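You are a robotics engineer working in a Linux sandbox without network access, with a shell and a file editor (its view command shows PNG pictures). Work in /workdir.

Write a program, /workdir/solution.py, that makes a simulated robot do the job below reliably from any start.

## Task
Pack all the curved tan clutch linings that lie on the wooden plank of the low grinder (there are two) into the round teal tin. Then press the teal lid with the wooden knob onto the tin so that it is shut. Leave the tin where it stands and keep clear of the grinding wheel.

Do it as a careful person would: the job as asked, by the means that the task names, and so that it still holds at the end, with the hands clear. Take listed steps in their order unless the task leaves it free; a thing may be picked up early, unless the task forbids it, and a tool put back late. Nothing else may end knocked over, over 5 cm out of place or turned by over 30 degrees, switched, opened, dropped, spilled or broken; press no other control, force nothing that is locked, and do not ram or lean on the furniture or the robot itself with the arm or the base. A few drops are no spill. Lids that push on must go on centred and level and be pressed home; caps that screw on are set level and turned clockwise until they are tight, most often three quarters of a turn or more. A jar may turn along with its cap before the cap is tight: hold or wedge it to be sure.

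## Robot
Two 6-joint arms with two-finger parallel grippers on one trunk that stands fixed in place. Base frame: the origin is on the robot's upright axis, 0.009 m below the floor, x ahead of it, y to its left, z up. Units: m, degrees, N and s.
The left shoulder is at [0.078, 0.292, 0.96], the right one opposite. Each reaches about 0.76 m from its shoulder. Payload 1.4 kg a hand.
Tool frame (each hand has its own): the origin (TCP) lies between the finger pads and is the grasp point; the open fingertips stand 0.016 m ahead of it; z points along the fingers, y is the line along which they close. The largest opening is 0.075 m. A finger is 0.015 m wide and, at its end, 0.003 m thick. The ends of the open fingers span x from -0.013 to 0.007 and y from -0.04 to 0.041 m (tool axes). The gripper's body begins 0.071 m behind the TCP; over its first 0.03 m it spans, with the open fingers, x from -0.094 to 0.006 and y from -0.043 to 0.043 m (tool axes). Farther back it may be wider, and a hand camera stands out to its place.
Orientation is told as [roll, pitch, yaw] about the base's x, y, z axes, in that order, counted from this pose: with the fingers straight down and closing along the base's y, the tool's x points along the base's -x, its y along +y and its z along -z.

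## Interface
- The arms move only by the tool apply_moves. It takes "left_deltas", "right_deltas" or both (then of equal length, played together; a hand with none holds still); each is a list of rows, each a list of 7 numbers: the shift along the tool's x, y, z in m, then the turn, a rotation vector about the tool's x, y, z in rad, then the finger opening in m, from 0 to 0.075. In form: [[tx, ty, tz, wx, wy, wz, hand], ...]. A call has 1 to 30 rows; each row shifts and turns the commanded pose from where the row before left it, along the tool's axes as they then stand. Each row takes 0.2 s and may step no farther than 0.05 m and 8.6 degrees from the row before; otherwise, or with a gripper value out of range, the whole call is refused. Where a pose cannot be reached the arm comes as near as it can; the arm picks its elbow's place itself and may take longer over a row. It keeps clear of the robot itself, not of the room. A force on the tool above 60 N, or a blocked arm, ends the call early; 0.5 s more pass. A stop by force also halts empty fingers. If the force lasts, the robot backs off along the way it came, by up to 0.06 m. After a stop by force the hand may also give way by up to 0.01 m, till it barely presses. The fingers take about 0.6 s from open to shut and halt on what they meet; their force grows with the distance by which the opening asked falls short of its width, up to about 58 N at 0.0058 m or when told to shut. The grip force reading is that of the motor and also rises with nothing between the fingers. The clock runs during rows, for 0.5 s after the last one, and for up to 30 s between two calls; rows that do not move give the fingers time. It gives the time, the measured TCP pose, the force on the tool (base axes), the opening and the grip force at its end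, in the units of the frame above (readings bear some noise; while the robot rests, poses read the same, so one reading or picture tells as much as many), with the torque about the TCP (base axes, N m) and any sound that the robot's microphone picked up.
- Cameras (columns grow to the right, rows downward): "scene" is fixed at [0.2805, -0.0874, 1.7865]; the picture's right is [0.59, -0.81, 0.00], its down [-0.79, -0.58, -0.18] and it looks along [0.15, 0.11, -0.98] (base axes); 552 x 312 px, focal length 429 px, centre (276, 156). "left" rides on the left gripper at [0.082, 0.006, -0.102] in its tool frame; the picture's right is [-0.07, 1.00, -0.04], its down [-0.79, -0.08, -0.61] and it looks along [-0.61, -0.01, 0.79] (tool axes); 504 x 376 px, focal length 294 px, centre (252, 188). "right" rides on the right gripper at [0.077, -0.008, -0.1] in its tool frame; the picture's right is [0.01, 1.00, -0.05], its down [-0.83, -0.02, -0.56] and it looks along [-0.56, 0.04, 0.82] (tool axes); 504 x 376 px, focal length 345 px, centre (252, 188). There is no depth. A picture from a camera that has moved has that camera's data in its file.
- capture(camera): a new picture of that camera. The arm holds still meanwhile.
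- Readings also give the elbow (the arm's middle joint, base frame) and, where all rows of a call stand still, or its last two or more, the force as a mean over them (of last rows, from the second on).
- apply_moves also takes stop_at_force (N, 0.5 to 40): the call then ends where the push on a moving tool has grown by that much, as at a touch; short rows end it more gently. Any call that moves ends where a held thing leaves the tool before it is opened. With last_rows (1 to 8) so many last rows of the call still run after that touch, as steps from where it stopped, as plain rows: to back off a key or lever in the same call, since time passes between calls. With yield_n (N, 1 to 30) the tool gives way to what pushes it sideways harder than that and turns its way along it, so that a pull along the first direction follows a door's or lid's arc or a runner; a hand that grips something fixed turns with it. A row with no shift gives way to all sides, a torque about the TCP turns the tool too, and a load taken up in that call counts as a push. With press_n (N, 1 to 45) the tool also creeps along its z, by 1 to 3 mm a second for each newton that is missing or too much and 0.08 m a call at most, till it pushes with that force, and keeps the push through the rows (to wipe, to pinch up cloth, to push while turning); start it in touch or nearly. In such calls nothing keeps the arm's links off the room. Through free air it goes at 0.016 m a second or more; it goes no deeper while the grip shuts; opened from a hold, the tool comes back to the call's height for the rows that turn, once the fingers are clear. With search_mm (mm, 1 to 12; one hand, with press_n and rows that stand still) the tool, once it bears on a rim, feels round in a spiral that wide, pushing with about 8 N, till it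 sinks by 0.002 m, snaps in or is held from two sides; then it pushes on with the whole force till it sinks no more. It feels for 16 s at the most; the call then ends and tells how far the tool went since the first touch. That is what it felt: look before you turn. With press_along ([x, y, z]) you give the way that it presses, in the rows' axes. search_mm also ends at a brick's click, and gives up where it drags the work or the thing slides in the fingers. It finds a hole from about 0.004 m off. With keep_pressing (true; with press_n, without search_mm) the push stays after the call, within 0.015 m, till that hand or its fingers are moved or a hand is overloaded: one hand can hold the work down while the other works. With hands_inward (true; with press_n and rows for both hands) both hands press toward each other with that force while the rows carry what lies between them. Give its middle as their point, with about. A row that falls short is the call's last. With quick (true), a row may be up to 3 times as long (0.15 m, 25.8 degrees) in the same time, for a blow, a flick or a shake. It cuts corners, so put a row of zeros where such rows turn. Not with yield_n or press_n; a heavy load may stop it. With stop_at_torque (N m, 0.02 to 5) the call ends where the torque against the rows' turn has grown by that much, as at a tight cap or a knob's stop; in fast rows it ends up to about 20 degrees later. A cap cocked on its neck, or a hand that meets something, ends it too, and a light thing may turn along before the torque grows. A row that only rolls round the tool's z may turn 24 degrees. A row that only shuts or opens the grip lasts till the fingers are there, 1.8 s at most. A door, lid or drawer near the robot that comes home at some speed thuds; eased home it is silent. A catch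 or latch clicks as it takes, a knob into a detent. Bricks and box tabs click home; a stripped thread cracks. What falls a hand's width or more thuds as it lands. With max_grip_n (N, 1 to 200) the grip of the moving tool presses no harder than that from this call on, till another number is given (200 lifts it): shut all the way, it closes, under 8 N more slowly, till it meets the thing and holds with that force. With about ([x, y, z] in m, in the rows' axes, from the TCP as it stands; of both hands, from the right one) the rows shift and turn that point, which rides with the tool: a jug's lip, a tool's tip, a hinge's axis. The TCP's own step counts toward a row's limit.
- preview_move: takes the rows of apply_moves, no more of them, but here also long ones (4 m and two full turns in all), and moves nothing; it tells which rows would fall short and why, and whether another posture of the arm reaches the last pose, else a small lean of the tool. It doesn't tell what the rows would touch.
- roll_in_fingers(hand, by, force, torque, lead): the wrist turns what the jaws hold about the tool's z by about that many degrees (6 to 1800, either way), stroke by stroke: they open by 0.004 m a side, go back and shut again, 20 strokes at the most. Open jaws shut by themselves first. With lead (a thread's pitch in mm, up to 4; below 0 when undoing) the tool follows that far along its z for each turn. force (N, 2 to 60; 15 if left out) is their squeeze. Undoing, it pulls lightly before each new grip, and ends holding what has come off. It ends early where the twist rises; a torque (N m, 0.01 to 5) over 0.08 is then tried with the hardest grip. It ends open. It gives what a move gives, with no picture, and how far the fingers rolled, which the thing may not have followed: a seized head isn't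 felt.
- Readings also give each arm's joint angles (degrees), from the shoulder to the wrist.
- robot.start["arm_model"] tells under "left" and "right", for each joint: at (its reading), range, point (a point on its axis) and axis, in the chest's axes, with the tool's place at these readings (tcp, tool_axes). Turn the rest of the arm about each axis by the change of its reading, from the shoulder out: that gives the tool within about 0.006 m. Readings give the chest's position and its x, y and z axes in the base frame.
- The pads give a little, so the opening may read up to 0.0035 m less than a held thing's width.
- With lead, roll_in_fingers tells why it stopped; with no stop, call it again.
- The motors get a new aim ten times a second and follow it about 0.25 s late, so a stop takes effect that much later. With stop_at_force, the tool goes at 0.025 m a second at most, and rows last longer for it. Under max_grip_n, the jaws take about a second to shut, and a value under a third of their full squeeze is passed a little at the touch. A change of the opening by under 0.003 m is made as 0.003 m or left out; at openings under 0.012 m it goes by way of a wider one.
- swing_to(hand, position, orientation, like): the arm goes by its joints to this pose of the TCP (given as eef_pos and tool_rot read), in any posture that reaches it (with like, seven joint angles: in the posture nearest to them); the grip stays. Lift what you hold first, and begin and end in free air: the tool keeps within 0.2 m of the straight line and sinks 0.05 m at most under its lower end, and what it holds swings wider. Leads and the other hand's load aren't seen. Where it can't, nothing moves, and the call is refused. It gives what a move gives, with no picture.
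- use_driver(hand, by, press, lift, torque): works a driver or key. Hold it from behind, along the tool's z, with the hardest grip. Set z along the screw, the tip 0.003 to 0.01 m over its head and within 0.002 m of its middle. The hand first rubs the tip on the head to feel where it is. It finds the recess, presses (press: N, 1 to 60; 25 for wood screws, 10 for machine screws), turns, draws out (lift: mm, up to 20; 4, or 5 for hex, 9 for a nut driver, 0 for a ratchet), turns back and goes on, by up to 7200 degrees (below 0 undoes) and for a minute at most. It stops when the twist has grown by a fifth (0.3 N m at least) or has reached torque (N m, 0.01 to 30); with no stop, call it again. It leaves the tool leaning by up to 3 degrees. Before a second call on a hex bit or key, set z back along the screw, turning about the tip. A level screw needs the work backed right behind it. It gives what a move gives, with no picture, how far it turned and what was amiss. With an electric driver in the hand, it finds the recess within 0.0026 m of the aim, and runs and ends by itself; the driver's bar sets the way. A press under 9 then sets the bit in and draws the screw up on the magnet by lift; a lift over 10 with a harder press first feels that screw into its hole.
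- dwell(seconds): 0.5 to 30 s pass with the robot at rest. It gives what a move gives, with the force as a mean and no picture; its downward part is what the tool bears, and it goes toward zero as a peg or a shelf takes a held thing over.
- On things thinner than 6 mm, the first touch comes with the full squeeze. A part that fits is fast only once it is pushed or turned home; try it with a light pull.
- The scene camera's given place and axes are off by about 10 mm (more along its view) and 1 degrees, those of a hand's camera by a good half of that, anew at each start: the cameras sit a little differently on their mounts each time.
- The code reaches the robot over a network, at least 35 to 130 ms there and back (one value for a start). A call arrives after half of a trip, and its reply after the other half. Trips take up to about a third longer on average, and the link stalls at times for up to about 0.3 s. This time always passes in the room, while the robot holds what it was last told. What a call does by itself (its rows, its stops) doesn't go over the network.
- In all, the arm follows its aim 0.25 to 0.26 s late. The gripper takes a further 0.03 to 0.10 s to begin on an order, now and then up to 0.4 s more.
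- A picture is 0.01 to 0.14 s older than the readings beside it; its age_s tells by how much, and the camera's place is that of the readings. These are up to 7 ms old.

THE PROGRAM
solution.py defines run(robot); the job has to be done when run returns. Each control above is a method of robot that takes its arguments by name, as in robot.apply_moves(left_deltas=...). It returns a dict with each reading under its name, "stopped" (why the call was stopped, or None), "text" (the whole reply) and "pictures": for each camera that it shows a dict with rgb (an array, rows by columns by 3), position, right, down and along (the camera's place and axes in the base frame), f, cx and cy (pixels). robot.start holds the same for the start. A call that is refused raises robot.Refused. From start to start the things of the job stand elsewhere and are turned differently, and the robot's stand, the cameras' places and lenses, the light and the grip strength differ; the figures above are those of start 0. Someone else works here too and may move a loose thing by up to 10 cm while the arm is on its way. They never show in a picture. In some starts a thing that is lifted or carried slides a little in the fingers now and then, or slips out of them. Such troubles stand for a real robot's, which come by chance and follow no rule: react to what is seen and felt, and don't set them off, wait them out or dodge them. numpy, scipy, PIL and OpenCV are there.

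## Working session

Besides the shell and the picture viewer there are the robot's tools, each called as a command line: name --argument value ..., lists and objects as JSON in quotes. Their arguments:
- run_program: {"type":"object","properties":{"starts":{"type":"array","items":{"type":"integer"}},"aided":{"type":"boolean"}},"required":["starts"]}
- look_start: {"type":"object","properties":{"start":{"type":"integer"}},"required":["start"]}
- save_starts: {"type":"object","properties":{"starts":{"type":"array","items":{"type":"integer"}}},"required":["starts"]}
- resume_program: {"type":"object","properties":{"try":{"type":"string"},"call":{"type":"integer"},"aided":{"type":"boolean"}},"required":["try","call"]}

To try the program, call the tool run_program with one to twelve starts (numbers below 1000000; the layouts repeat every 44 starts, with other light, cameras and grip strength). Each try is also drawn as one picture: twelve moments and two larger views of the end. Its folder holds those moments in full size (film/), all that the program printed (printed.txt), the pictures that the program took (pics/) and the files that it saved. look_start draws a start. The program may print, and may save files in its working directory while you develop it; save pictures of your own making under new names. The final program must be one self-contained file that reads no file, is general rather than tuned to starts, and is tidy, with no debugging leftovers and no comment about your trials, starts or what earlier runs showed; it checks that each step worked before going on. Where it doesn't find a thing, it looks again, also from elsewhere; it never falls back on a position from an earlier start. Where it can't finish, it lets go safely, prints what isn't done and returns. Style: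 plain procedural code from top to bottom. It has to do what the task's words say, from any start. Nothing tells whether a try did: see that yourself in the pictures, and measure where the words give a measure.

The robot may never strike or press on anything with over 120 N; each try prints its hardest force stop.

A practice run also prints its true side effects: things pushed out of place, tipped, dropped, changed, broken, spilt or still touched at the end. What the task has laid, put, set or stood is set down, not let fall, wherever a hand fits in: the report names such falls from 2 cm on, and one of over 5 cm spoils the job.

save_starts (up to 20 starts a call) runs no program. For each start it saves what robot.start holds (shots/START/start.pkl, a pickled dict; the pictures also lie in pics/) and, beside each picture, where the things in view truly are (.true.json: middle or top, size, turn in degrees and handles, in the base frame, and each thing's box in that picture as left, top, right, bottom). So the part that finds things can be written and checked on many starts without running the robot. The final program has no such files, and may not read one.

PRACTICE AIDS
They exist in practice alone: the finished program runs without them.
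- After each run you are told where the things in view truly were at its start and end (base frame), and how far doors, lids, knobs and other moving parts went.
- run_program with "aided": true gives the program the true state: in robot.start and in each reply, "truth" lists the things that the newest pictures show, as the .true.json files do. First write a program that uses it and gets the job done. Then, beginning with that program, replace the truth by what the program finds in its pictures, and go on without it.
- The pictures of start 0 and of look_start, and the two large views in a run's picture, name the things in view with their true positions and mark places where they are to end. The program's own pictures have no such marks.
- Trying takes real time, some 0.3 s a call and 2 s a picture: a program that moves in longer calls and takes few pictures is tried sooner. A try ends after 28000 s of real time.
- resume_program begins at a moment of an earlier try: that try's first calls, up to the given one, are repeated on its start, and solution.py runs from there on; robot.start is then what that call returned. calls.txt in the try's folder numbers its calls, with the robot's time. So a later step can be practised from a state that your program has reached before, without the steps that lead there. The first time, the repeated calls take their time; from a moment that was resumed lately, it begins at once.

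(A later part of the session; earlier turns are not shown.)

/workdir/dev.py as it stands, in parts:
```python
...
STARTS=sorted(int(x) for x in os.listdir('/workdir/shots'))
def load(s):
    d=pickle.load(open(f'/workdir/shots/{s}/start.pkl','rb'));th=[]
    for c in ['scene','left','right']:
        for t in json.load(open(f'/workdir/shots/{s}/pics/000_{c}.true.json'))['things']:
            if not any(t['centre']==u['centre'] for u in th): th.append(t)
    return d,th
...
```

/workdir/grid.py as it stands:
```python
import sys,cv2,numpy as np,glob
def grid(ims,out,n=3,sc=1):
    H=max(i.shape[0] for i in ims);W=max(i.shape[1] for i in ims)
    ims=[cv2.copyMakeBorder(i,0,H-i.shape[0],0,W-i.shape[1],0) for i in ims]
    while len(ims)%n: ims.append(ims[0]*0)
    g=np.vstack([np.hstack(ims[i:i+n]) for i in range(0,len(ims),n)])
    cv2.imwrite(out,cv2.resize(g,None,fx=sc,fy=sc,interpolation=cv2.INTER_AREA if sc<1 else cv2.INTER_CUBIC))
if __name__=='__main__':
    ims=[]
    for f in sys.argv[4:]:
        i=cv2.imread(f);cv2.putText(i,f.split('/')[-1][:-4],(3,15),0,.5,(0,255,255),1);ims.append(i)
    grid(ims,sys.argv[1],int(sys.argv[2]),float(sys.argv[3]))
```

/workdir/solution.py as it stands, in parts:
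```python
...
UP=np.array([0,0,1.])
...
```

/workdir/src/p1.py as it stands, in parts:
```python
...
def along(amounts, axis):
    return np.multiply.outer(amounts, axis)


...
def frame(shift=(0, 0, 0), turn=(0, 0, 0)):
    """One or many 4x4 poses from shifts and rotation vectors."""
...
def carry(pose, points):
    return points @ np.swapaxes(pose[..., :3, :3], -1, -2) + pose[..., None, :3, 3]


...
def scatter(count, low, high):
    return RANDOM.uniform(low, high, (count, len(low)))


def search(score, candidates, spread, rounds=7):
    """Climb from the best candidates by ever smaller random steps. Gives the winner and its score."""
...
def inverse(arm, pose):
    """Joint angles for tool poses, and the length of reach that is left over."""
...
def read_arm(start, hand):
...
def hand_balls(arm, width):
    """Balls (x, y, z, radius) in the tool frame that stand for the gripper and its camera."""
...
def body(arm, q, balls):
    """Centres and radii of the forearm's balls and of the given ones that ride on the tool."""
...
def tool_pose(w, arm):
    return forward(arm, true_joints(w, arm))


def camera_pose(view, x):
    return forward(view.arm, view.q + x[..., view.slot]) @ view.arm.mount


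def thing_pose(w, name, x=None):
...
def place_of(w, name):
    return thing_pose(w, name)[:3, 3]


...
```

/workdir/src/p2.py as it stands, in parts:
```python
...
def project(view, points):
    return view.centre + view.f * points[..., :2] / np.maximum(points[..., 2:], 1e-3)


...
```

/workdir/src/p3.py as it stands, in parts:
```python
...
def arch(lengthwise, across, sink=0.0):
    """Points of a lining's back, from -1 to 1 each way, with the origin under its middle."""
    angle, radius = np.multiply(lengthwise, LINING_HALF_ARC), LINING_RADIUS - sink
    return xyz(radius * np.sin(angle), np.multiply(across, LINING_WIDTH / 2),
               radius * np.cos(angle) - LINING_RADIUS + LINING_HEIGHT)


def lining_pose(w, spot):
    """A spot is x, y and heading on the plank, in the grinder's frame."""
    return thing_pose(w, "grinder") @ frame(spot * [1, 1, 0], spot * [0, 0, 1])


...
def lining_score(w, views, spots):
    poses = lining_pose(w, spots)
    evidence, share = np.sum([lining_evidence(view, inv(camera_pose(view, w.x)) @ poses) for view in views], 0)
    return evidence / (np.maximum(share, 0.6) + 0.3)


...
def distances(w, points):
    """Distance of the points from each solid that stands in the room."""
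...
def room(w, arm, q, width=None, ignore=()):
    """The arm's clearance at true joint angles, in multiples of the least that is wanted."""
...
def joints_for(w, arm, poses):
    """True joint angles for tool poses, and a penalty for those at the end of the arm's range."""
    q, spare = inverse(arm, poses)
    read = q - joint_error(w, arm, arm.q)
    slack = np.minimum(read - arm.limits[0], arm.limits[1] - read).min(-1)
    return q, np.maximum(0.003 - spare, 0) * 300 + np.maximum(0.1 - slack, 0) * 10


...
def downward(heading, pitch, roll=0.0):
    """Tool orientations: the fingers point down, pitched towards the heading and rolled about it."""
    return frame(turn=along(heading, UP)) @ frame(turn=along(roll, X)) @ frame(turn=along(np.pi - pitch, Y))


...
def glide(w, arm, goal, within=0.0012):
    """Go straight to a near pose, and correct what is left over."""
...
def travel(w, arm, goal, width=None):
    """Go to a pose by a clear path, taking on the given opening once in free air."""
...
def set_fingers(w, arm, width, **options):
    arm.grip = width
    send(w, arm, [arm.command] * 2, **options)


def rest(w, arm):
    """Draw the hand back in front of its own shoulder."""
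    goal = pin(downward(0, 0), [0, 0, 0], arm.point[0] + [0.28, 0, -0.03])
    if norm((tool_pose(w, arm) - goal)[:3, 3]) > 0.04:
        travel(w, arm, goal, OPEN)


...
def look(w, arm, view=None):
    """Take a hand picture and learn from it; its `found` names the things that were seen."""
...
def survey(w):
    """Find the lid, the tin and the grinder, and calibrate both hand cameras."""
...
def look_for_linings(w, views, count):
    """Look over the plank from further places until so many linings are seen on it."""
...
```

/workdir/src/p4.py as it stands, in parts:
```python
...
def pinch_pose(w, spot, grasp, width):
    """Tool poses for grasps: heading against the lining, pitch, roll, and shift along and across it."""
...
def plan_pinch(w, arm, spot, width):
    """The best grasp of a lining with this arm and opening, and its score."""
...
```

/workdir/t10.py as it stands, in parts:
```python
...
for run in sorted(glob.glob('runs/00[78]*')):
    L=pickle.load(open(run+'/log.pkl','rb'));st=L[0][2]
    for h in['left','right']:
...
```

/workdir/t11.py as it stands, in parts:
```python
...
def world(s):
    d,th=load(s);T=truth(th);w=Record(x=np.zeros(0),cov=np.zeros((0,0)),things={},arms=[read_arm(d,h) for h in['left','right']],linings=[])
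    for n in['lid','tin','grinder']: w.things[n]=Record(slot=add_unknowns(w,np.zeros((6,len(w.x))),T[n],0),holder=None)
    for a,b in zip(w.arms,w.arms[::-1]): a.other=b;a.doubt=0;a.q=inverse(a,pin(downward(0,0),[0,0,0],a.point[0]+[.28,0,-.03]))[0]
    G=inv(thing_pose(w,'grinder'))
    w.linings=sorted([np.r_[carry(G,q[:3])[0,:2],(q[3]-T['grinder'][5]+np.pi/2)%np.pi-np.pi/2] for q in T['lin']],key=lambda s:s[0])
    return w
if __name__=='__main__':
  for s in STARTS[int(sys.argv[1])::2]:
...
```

```bash
cd /workdir && cat >> src/p4.py <<'E'
def refine_lining(w, views, spot, reach):
    spots = spot + RANDOM.normal(size=(400, 3)) * [reach, reach, 15 * reach]
    return search(lambda s: lining_score(w, views, s), spots, [0.001, 0.001, 0.04], 4)


def pick_lining(w, views, index, arm, grasp, width):
    rest(w, arm.other)
    spot = w.linings[index]
    travel(w, arm, frame(0.012 * UP) @ pinch_pose(w, spot, grasp, width), width)
    view = look(w, arm)
    spot, quality = refine_lining(w, views + [view], spot, 0.002)
    debug(f"refined {spot} {quality:.2f} alone {refine_lining(w, [view], spot, 0.002)}")  # DEV
    w.linings[index] = spot
    glide(w, arm, pinch_pose(w, spot, grasp, width))
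    look(w, arm)  # DEV
    set_fingers(w, arm, 0, max_grip_n=25)
    debug(f"width {arm.width}")  # DEV
    look(w, arm)  # DEV
    if not 0.014 < arm.width < 0.03:
        set_fingers(w, arm, width)
        return False
    squared = spot + [0, 0, np.arctan(np.tan(grasp[0]))]
    points = carry(inv(tool_pose(w, arm)) @ lining_pose(w, squared), arch(np.linspace(-0.95, 0.95, 7)[:, None], [-0.8, 0.8], 0.002).reshape(-1, 3))
    del w.linings[index]
    glide(w, arm, frame(0.01 * UP) @ tool_pose(w, arm), 0.005)
    arm.load = np.column_stack([points, np.full(len(points), 0.002)])
    return True


def lay_in_tin(w, arm, floor):
    middle, tin = arm.load[:, :3].mean(0), place_of(w, "tin")
    def poses(c):
        turned = downward(*c.T[:3])
        sag = carry(turned, arm.load[:, :3] - middle)[..., 2].min(-1)
        return pin(turned, middle, tin + c[:, 3:] + along(floor - sag, UP)), sag
    def score(c):
        pose, sag = poses(c)
        q, strain = joints_for(w, arm, pose)
        return (np.minimum(room(w, arm, q, 0.03, ["plank"]), 1.6) - strain - 50 * abs(c[:, 5]) + 60 * sag
                - 0.05 * norm(q - arm.q, axis=1))
    best, quality = search(score, scatter(2000, [-2.5, -0.3, -0.3, 0, 0, 0], [2.5, 1.1, 0.3, 0, 0, 0]), [0.15, 0.1, 0.1, 0.004, 0.004, 0.002])
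    debug(f"lay {best} {quality:.2f}")  # DEV
    goal = poses(best[None])[0][0]
    travel(w, arm, frame((TIN_HEIGHT + 0.012 - floor) * UP) @ goal)
    look(w, arm)
    glide(w, arm, frame(place_of(w, "tin") - tin) @ goal, 0.003)
    look(w, arm)  # DEV
    arm.load = np.zeros((0, 4))
    set_fingers(w, arm, 0.03)
    glide(w, arm, frame(0.055 * UP) @ goal, 0.01)


def pack_linings(w, views):
    for packed in range(2):
        look_for_linings(w, views, 2 - packed)
        plans = [(*plan_pinch(w, arm, spot, width), index, arm, width) for index, spot in enumerate(w.linings)
                 for arm in w.arms for width in (0.036, 0.052)]
        grasp, quality, index, arm, width = max(plans, key=lambda plan: plan[1])
        debug(f"grasp {index} {arm.hand} {width} {grasp} {quality:.2f}")  # DEV
        if pick_lining(w, views, index, arm, grasp, width):
            lay_in_tin(w, arm, 0.008 + 0.01 * packed)
        views = []


E
cat > src/p9.py <<'E'
def begin(robot):
    left, right = (read_arm(robot.start, hand) for hand in ("left", "right"))
    left.other, right.other = right, left
    return Record(robot=robot, arms=[left, right], things={}, linings=[], x=np.zeros(0), cov=np.zeros((0, 0)),
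                  safe_height=min(left.command[2, 3], right.command[2, 3]) - 0.08)


def run(robot):
    w = begin(robot)
    pack_linings(w, survey(w))
    for arm in w.arms:
        rest(w, arm)
E
cat > src/devtail.py <<'E'


import pickle, time, traceback
np.set_printoptions(precision=4, suppress=True, linewidth=200)
LOG = []; TRACKS = []; T0 = time.time(); CLOCK = [0]; WORLD = []
def debug_track(**k): TRACKS.append(k)
def debug(text, w=None, view=None):
    if view is not None:
        im = np.ascontiguousarray(LOG[-1][2]['pictures'][view.arm.hand]['rgb'][..., ::-1]); C = inv(camera_pose(view, w.x))
        def dot(q, c):
            if abs(q).max() < 2000: cv2.circle(im, tuple((q * 4).round().astype(int).tolist()), 4, c, -1, 8, 2)
        for r in TRACKS:
            text += f" {r['name']}:{r['share']:.2f}/{r['visible'].sum()}/{np.median(abs(r['misses'])):.2f}"
            for q, vis, u in zip(r['pixels'], r['visible'], r['use']): dot(q, (0, 255, 255) if u else (0, 0, 255) if vis else (255, 0, 0))
        TRACKS.clear()
        for s in w.linings:
            for q in project(view, carry(C @ lining_pose(w, s), arch(np.linspace(-1, 1, 7)[:, None], [-1, 1]).reshape(-1, 3))): dot(q, (255, 0, 255))
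        for q in project(view, carry(inv(view.arm.mount), view.arm.load[:, :3])): dot(q, (0, 255, 0))
        cv2.imwrite(f"v{len(LOG) - 1:03d}_{view.arm.hand}.jpg", im[::-1, ::-1], [1, 92])
    print(f"[{len(LOG) - 1} t={CLOCK[0]:.0f}] {text}", file=open("dbg.txt", "a"))
class Rec:
    def __init__(s, r): s.r = r; s.start = r.start; s.Refused = r.Refused; LOG.append(('start', {}, r.start))
    def __getattr__(s, n):
        f = getattr(s.r, n)
        def g(**k):
            o = f(**k); LOG.append((n, k, o)); CLOCK[0] = o.get('t', CLOCK[0]); return o
        return g
real_run = run; real_begin = begin
def begin(r): WORLD.append(real_begin(r)); return WORLD[0]
def run(robot):
    try: real_run(Rec(robot))
    except Exception: print(traceback.format_exc()[-700:])
    finally:
        pickle.dump(LOG, open('log.pkl', 'wb')); debug(f"end real {time.time() - T0:.0f} s")
        WORLD[0].robot = None; pickle.dump(WORLD[0], open('world.pkl', 'wb'))
E
cat > mk.sh <<'E'
#!/bin/bash
cd /workdir; cat src/p*.py "$@" src/devtail.py > solution.py
E
chmod +x mk.sh; ./mk.sh; python3 -c "
from dev import *
print(np.array([[load(s)[0][h+'_eef_pos'] for h in('left','right')] for s in STARTS]).reshape(-1,6)[::3])"
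```

```text
[[ 0.3619  0.1576  0.8849  0.4224 -0.1732  0.8361]
 [ 0.3586  0.1646  0.8322  0.4249 -0.2228  0.8367]
 [ 0.3626  0.1579  0.9177  0.3709 -0.1356  0.8511]
 [ 0.4064  0.2567  0.8734  0.3717 -0.1337  0.8541]
 [ 0.3794  0.1107  0.8451  0.3706 -0.1311  0.8638]
 [ 0.3562  0.1727  0.867   0.3627 -0.153   0.921 ]
 [ 0.3732  0.1316  0.8748  0.3386 -0.2033  0.8558]
 [ 0.3629  0.1569  0.896   0.3839 -0.2384  0.9128]
 [ 0.374   0.2119  0.8338  0.3834 -0.0895  0.8782]
 [ 0.3667  0.1466  0.9169  0.3717 -0.1274  0.8986]
 [ 0.3442  0.198   0.9315  0.3663 -0.1483  0.8707]
 [ 0.4148  0.1866  0.8512  0.3733 -0.1276  0.8737]
 [ 0.4287  0.1792  0.8727  0.3606 -0.1597  0.8536]
 [ 0.3564  0.1731  0.9005  0.3841 -0.1802  0.8303]
 [ 0.4107  0.21    0.9041  0.3762 -0.1159  0.8437]]
```

run_program --starts '[7]' --aided true

```text
start 7: the program ran to its end; ended at 114 s after 54 calls; force stops 0; side effects: none; picture: runs/009_start7/film.png
truly, at the start (base frame, m): clutch lining middle [0.504, -0.12, 0.555], turned -151.0 degrees; packing tin middle [0.526, -0.03, 0.573], turned -94.0 degrees; clutch lining middle [0.449, -0.061, 0.555], turned -85.0 degrees; low grinder wheel middle [0.662, -0.317, 0.673], turned to -0.0 degrees (shut 0.0, open 360.0); low grinder switch middle [0.615, -0.354, 0.585], turned to -12.0 degrees (shut -12.0, open 12.0); lid middle [0.639, 0.002, 0.57], turned -94.0 degrees
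truly, at the end (base frame, m): clutch lining middle [0.531, -0.043, 0.563], turned -144.0 degrees; packing tin middle [0.525, -0.034, 0.573], turned -92.0 degrees; clutch lining middle [0.523, -0.048, 0.559], turned -143.0 degrees; low grinder wheel middle [0.662, -0.317, 0.673], turned to -0.0 degrees (shut 0.0, open 360.0); low grinder switch middle [0.615, -0.354, 0.585], turned to -12.0 degrees (shut -12.0, open 12.0); fan rotor middle [0.146, -0.481, 0.533], turned to 0.0 degrees (shut 0.0, open 360.0)
truly, parts that move: low grinder wheel turns from 0 (shut) to 360 (open) degrees: -0 at the start, -0 to -0 on the way, -0 at the end; low grinder switch turns from -12 (shut) to 12 (open) degrees: -12 at the start, -12 to -12 on the way, -12 at the end; fan rotor turns from 0 (shut) to 360 (open) degrees: 0 at the start, 0 to 0 on the way, 0 at the end
```

```bash
cd /workdir && cat runs/009_start7/dbg.txt; python3 grid.py view/a.png 4 0.85 runs/009_start7/v*.jpg
```

```text
[0 t=0] route 1 1 enough 2.0 got 3.1 ends 3.1 3.7
[2 t=3] route 1 1 enough 2.0 got 3.7 ends 5.0 3.7
[5 t=5] route 1 1 enough 2.0 got 3.7 ends 3.7 8.6
[7 t=9] look left ['grinder', 'lid', 'tin'] hand shift [-3.   2.2 -7.3] lid:1.00/66/0.17 tin:0.70/64/0.17 grinder:0.97/35/0.20
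[7 t=9] route 1 1 enough 2.0 got 19.6 ends 19.6 19.6
[9 t=14] look left ['grinder', 'lid', 'tin'] hand shift [3.6 2.  8.3] grinder:0.97/40/0.20 tin:0.91/64/0.21 lid:0.97/66/0.20
[9 t=14] route 1 1 enough 2.0 got 19.6 ends 19.6 19.6
[10 t=19] route 1 1 enough 2.0 got 3.8 ends 17.3 3.8
[12 t=22] look right ['grinder', 'lid', 'tin'] hand shift [-0.2  1.2  1.4] grinder:0.68/40/0.14 tin:0.86/64/0.22 lid:0.82/22/0.19
[12 t=22] route 1 1 enough 2.0 got 4.1 ends 6.5 4.2
[14 t=25] second search found lid
[14 t=25] look right ['grinder', 'lid', 'tin'] hand shift [ 0.8 -1.2  0.3] grinder:0.72/40/0.13 tin:0.83/64/0.24 lid:0.86/21/0.48
[14 t=25] lining [-0.1454 -0.0745  2.7822] 0.78
[14 t=25] lining [-0.0681 -0.0511  1.6224] 0.76
[14 t=25] grasp 0 right 0.036 [-0.0059  0.435  -0.0923 -0.      0.0003] 1.28
[14 t=25] route 1 4 enough 2.0 got 3.0 ends 4.5 1.4
[16 t=38] second search found lid
[16 t=38] look right ['lid', 'tin'] hand shift [-3.   1.1 -1.4] tin:0.96/25/0.18 lid:0.94/16/0.19
[16 t=38] refined [-0.1454 -0.0747  2.7675] 0.79 alone (array([-0.146 , -0.0748,  2.7663]), np.float64(0.5996477111311984))
[16 t=38]   glide [  2.7  -1.3 -12.6] 1.5
[17 t=40]   glide [2.9 1.5 0.3] 0.9
[18 t=40]   glide [-1.6 -1.4 -0. ] 0.5
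[19 t=41]   glide [-0.6 -0.4  0.6] 0.4
[20 t=41] look right ['tin'] hand shift [-0.8 -0.3 -0.7] tin:0.95/19/0.26
[21 t=43] width 0.0192
[22 t=43] look right ['lid', 'tin'] hand shift [-0.2  0.1 -0.1] tin:0.96/26/0.20 lid:1.00/16/0.37
[22 t=43]   glide [ 0.  0. 10.] 0.0
[23 t=45]   glide [-0.6 -1.   0.8] 0.3
[23 t=45] lay [ 0.6545  0.5748 -0.0598 -0.0023 -0.0188  0.0034] -1.87
[23 t=45] route 3 2 enough 2.0 got 2.7 ends 1.9 2.2
[25 t=51] look right ['tin'] hand shift [-1.4  0.5 -1.3] tin:0.72/57/0.22
[25 t=51]   glide [  3.7   0.5 -49.1] 0.7
[26 t=54]   glide [-0.2 -1.1 -3.3] 0.4
[27 t=54]   glide [-2.1 -1.5 -1. ] 0.5
[28 t=54] look right ['lid', 'tin'] hand shift [-0.5  1.5  1.2] tin:0.71/63/0.36 lid:0.57/28/0.58
[29 t=56]   glide [-2.1 -4.7 51.8] 1.1
[30 t=58]   glide [-2.6 -0.1 -0.8] 0.6
[31 t=60] route 3 1 enough 2.0 got 2.8 ends 1.6 3.7
[33 t=66] second search found lid
[33 t=66] look right ['lid', 'tin'] hand shift [-1.1  0.5 -3.1] tin:0.77/48/0.23 lid:1.00/56/0.18
[33 t=66] route 1 1 enough 2.0 got 4.1 ends 4.1 4.8
[35 t=73] look right ['lid', 'tin'] hand shift [1.2 3.9 0. ] tin:0.88/64/0.23 lid:0.76/21/0.31
[35 t=73] lining [-0.07   -0.0478  1.6223] 0.75
[35 t=73] grasp 0 right 0.036 [-0.0243  0.878  -0.0897 -0.0001  0.0004] 1.22
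[35 t=73] route 1 4 enough 2.0 got 2.8 ends 6.4 1.4
[37 t=81] look right ['lid', 'tin'] hand shift [0.5 1.6 2.2] tin:0.78/49/0.37 lid:0.95/19/0.40
[37 t=81] refined [-0.0697 -0.0479  1.6261] 0.77 alone (array([-0.0691, -0.0456,  1.6118]), np.float64(0.49384491311179274))
[37 t=81]   glide [ -1.5  -3.1 -13.1] 0.3
[38 t=82]   glide [-0.2 -0.2  1.6] 0.1
[39 t=83]   glide [-1.3 -0.1  0.3] 0.2
[40 t=84]   glide [1.3 0.1 0.6] 0.3
[42 t=84] look right ['tin'] hand shift [-0.6 -0.1 -0.3] tin:0.69/39/0.39
[43 t=87] width 0.0192
[44 t=87] second search found lid
[44 t=87] look right ['lid', 'tin'] hand shift [0.3 0.  0.3] tin:0.63/41/0.40 lid:1.00/18/0.28
[44 t=87]   glide [ 0.  0. 10.] 0.0
[45 t=88]   glide [0.5 0.5 0.4] 0.3
[45 t=88] lay [ 0.8799  0.8812 -0.0871  0.0014 -0.0019  0.0023] -1.07
[45 t=88] route 4 1 enough 2.0 got 2.3 ends 1.6 3.0
[48 t=102] look right ['tin'] hand shift [ 0.2  1.1 -0.5] tin:0.57/37/0.51
[48 t=102]   glide [ -2.3  -1.  -47.2] 0.5
[49 t=104]   glide [ 0.7 -0.   0.7] 0.2
[50 t=104] look right ['lid'] hand shift [2.9 0.4 2.9] tin:0.47/64/0.60 lid:1.00/22/0.18 tin:0.38/63/0.43
[51 t=105]   glide [-3.6 -0.4 51.8] 0.8
[52 t=107]   glide [-2.8 -1.  -1.4] 0.7
[53 t=108] route 4 1 enough 2.0 got 2.3 ends 1.2 19.2
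[54 t=114] end real 162 s
```

View /workdir/view/a.png

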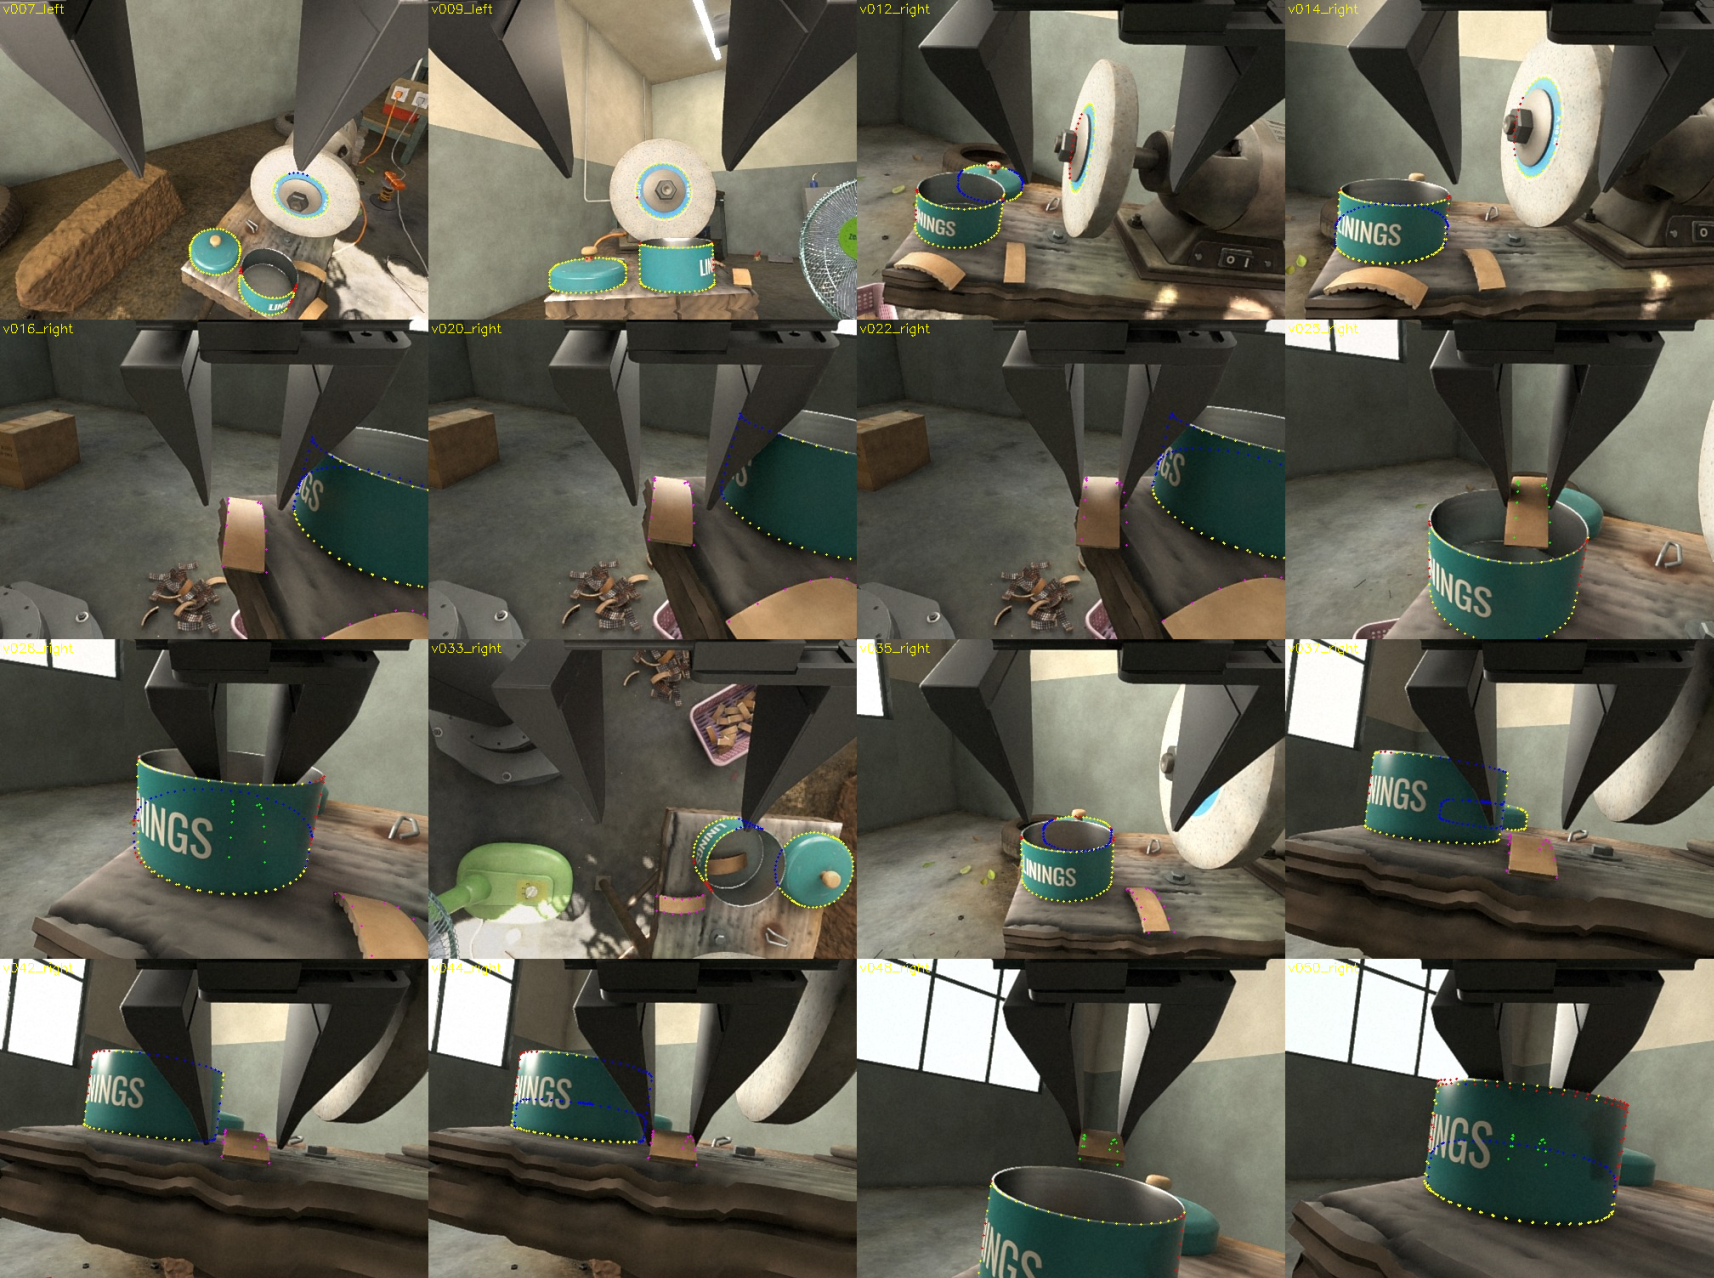

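```bash
cd /workdir && cat > t12.py <<'E'
from t11 import *
for s in STARTS:
    w=world(s);w.linings=[];row='';tin=place_of(w,'tin')
    for a in w.arms:
        az=np.arctan2(*(tin-a.point[0])[1::-1]);th=np.radians(np.arange(0,80,2.5));P=pin(downward(az+0*th,th),PINCH,tin+.028*UP);q,sp=inverse(a,P)
        k=np.argmax(sp>.003);row+=f" {a.hand[0]} minpitch {np.degrees(th[k]):4.0f} spare max {sp.max()*1000:4.0f} at50 {sp[20]*1000:4.0f}"
    print(s,tin,row)
print(np.c_[np.degrees(th),room(w,a,inverse(a,pin(downward(az+0*th,th),PINCH,tin+.028*UP))[0],.03)].T)
E
python3 t12.py
```

```text
0 [0.525 0.007 0.559]  l minpitch   18 spare max  121 at50  107 r minpitch   20 spare max  114 at50  100
1 [ 0.516 -0.014  0.558]  l minpitch   20 spare max  116 at50  103 r minpitch   15 spare max  129 at50  117
2 [0.473 0.089 0.55 ]  l minpitch    0 spare max  183 at50  177 r minpitch   22 spare max  101 at50   87
3 [0.481 0.023 0.549]  l minpitch    7 spare max  151 at50  143 r minpitch   15 spare max  130 at50  119
4 [ 0.558 -0.04   0.548]  l minpitch   32 spare max   70 at50   54 r minpitch   22 spare max  104 at50   92
5 [ 0.551 -0.031  0.559]  l minpitch   28 spare max   85 at50   69 r minpitch   20 spare max  112 at50   98
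6 [0.54  0.037 0.552]  l minpitch   18 spare max  118 at50  106 r minpitch   28 spare max   86 at50   71
7 [ 0.526 -0.03   0.548]  l minpitch   25 spare max   97 at50   83 r minpitch   18 spare max  123 at50  112
8 [0.497 0.064 0.546]  l minpitch    7 spare max  155 at50  147 r minpitch   22 spare max   97 at50   84
9 [0.562 0.062 0.544]  l minpitch   20 spare max  107 at50   95 r minpitch   38 spare max   55 at50   38
10 [ 0.536 -0.047  0.544]  l minpitch   30 spare max   79 at50   65 r minpitch   18 spare max  120 at50  110
11 [ 0.516 -0.001  0.552]  l minpitch   18 spare max  119 at50  107 r minpitch   18 spare max  120 at50  108
12 [0.512 0.006 0.554]  l minpitch   15 spare max  126 at50  114 r minpitch   18 spare max  121 at50  108
13 [0.466 0.057 0.556]  l minpitch    0 spare max  179 at50  173 r minpitch   18 spare max  126 at50  114
14 [0.461 0.067 0.549]  l minpitch    0 spare max  182 at50  177 r minpitch   18 spare max  120 at50  108
15 [0.51  0.069 0.553]  l minpitch    7 spare max  152 at50  143 r minpitch   28 spare max   90 at50   75
16 [0.541 0.03  0.559]  l minpitch   18 spare max  119 at50  106 r minpitch   28 spare max   93 at50   77
17 [ 0.553 -0.027  0.542]  l minpitch   30 spare max   76 at50   62 r minpitch   22 spare max   99 at50   87
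18 [ 0.545 -0.05   0.544]  l minpitch   32 spare max   72 at50   57 r minpitch   18 spare max  115 at50  104
19 [0.486 0.039 0.546]  l minpitch    7 spare max  152 at50  145 r minpitch   18 spare max  117 at50  106
20 [0.553 0.002 0.558]  l minpitch   25 spare max   98 at50   83 r minpitch   25 spare max   96 at50   81
21 [ 0.536 -0.017  0.542]  l minpitch   25 spare max   92 at50   80 r minpitch   20 spare max  107 at50   96
22 [ 0.536 -0.016  0.548]  l minpitch   25 spare max   96 at50   83 r minpitch   20 spare max  110 at50   98
23 [ 0.49  -0.018  0.551]  l minpitch   15 spare max  128 at50  117 r minpitch   10 spare max  144 at50  135
24 [0.544 0.062 0.556]  l minpitch   15 spare max  127 at50  115 r minpitch   32 spare max   73 at50   56
25 [ 0.489 -0.046  0.551]  l minpitch   20 spare max  114 at50  102 r minpitch    7 spare max  157 at50  148
26 [ 0.545 -0.008  0.56 ]  l minpitch   25 spare max  101 at50   85 r minpitch   22 spare max  107 at50   93
27 [0.488 0.039 0.554]  l minpitch    7 spare max  156 at50  148 r minpitch   18 spare max  121 at50  108
28 [0.526 0.051 0.545]  l minpitch   15 spare max  129 at50  120 r minpitch   28 spare max   85 at50   71
29 [ 0.472 -0.017  0.547]  l minpitch   12 spare max  138 at50  128 r minpitch    7 spare max  153 at50  146
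30 [0.521 0.072 0.559]  l minpitch   10 spare max  149 at50  139 r minpitch   30 spare max   85 at50   68
31 [ 0.544 -0.063  0.56 ]  l minpitch   32 spare max   75 at50   57 r minpitch   15 spare max  130 at50  117
32 [0.558 0.    0.552]  l minpitch   28 spare max   90 at50   75 r minpitch   28 spare max   90 at50   76
33 [0.509 0.031 0.544]  l minpitch   12 spare max  133 at50  123 r minpitch   20 spare max  105 at50   93
34 [0.548 0.034 0.541]  l minpitch   20 spare max  105 at50   93 r minpitch   30 spare max   76 at50   62
35 [ 0.47  -0.053  0.555]  l minpitch   18 spare max  125 at50  113 r minpitch    2 spare max  174 at50  167
36 [0.471 0.018 0.558]  l minpitch    7 spare max  161 at50  152 r minpitch   12 spare max  144 at50  134
37 [0.531 0.005 0.547]  l minpitch   20 spare max  108 at50   96 r minpitch   22 spare max  104 at50   92
39 [ 0.483 -0.037  0.557]  l minpitch   15 spare max  127 at50  114 r minpitch    7 spare max  161 at50  152
40 [0.466 0.048 0.555]  l minpitch    2 spare max  175 at50  168 r minpitch   15 spare max  130 at50  119
41 [0.544 0.014 0.559]  l minpitch   20 spare max  110 at50   96 r minpitch   25 spare max   98 at50   83
42 [0.549 0.003 0.551]  l minpitch   25 spare max   97 at50   83 r minpitch   25 spare max   95 at50   81
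43 [0.493 0.036 0.55 ]  l minpitch   10 spare max  149 at50  140 r minpitch   18 spare max  116 at50  105
[[ 0.      2.5     5.      7.5    10.     12.5    15.     17.5    20.     22.5    25.     27.5    30.     32.5    35.     37.5    40.     42.5    45.     47.5    50.     52.5    55.     57.5
  60.     62.5    65.     67.5    70.     72.5    75.     77.5   ]
 [ 0.6919 -0.1261  0.0561 -0.2173  0.9361  1.9075  2.5954  2.8061  2.6652  2.4791  2.2841  2.0819  1.8747  1.6646  1.4546  1.2487  1.0404  0.7657  0.4878  0.2108 -0.0538 -0.1305 -0.0162 -0.0574
  -0.1925 -0.187  -0.0783 -0.0265 -0.14   -0.107  -0.1335 -0.1508]]
```

```bash
cd /workdir && cat > replay.py <<'E'
# python3 -i style: replay(run, upto) re-runs a run's own solution.py against its log and returns the frames at that call
import pickle,os,sys,tempfile
class Stop(BaseException): pass
def replay(run,upto):
    L=pickle.load(open(run+'/log.pkl','rb'));G={'__name__':'sol'};exec(compile(open(run+'/solution.py').read(),run+'/solution.py','exec'),G);frames={}
    class Fake:
        start=L[0][2];Refused=KeyError;i=0
        def __getattr__(s,n):
            def f(**k):
                s.i+=1
                if s.i>upto or s.i>=len(L):
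                    fr=sys._getframe(1)
                    while fr: frames.setdefault(fr.f_code.co_name,dict(fr.f_locals));fr=fr.f_back
                    raise Stop
                assert L[s.i][0]==n,(s.i,n);return L[s.i][2]
            return f
    G['debug']=lambda *a:None;G['debug_track']=lambda **k:None
    try: G['real_run'](Fake())
    except Stop: pass
    G['w']=G['WORLD'][0];G['L']=L
    return G,frames
E
cat > t13.py <<'E'
from replay import *
G,F=replay('runs/009_start7',23);globals().update(G);f=F['lay_in_tin'];arm=f['arm']
print(arm.load,f['middle']);c=np.array([[.5,.43,0,0,0,0]]);P,sag=f['poses'](c);q,st=joints_for(w,arm,P);print(f['score'](c),sag,st,room(w,arm,q,.03,['plank']))
E
time python3 t13.py
```

```text
[[ 0.0296 -0.0092  0.0068  0.002 ]
 [ 0.0289  0.0067  0.0056  0.002 ]
 [ 0.0196 -0.0097  0.0064  0.002 ]
 [ 0.0189  0.0063  0.0052  0.002 ]
 [ 0.0097 -0.0099  0.0079  0.002 ]
 [ 0.009   0.006   0.0066  0.002 ]
 [ 0.0002 -0.0101  0.0112  0.002 ]
 [-0.0004  0.0059  0.01    0.002 ]
 [-0.0084 -0.01    0.0163  0.002 ]
 [-0.0091  0.0059  0.0151  0.002 ]
 [-0.0159 -0.0098  0.0229  0.002 ]
 [-0.0166  0.0061  0.0217  0.002 ]
 [-0.022  -0.0094  0.0309  0.002 ]
 [-0.0227  0.0065  0.0297  0.002 ]] [ 0.0015 -0.0018  0.014 ]
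[-2.3669] [-0.0055] [0.] [-1.9672]
real	0m14.310s
user	0m13.483s
sys	0m0.518s
```

```bash
cd /workdir && cat >> t13.py <<'E'
C,r=body(arm,q[0],np.vstack([hand_balls(arm,.03),arm.load]))
for k,v in distances(w,C).items(): i=(v-r).argmin();print(k,(v-r).min(),i,len(r),r[i],carry(inv(thing_pose(w,'grinder')),C[i]),carry(inv(P[0]),C[i]))
E
python3 t13.py
```

```text
[[ 0.0296 -0.0092  0.0068  0.002 ]
 [ 0.0289  0.0067  0.0056  0.002 ]
 [ 0.0196 -0.0097  0.0064  0.002 ]
 [ 0.0189  0.0063  0.0052  0.002 ]
 [ 0.0097 -0.0099  0.0079  0.002 ]
 [ 0.009   0.006   0.0066  0.002 ]
 [ 0.0002 -0.0101  0.0112  0.002 ]
 [-0.0004  0.0059  0.01    0.002 ]
 [-0.0084 -0.01    0.0163  0.002 ]
 [-0.0091  0.0059  0.0151  0.002 ]
 [-0.0159 -0.0098  0.0229  0.002 ]
 [-0.0166  0.0061  0.0217  0.002 ]
 [-0.022  -0.0094  0.0309  0.002 ]
 [-0.0227  0.0065  0.0297  0.002 ]] [ 0.0015 -0.0018  0.014 ]
[-2.3669] [-0.0055] [0.] [-1.9672]
grinder 0.047936460741472835 189 230 0.009 [[-0.1047  0.0125  0.1162]] [[-0.044 -0.035 -0.078]]
plank 0.006065912857930901 228 230 0.002 [[-0.1308  0.0374  0.0081]] [[-0.0221 -0.0094  0.0309]]
lid -0.011803224020014545 217 230 0.002 [[-0.1457 -0.0198  0.0098]] [[0.0289 0.0067 0.0056]]
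tin 0.00842143661933797 108 230 0.001 [[-0.1699 -0.0153  0.0563]] [[ 0.005   0.0308 -0.0345]]
lining 0.045915853938892685 37 230 0.001 [[-0.1198 -0.0004  0.0263]] [[ 0.005  -0.0196 -0.0015]]
```

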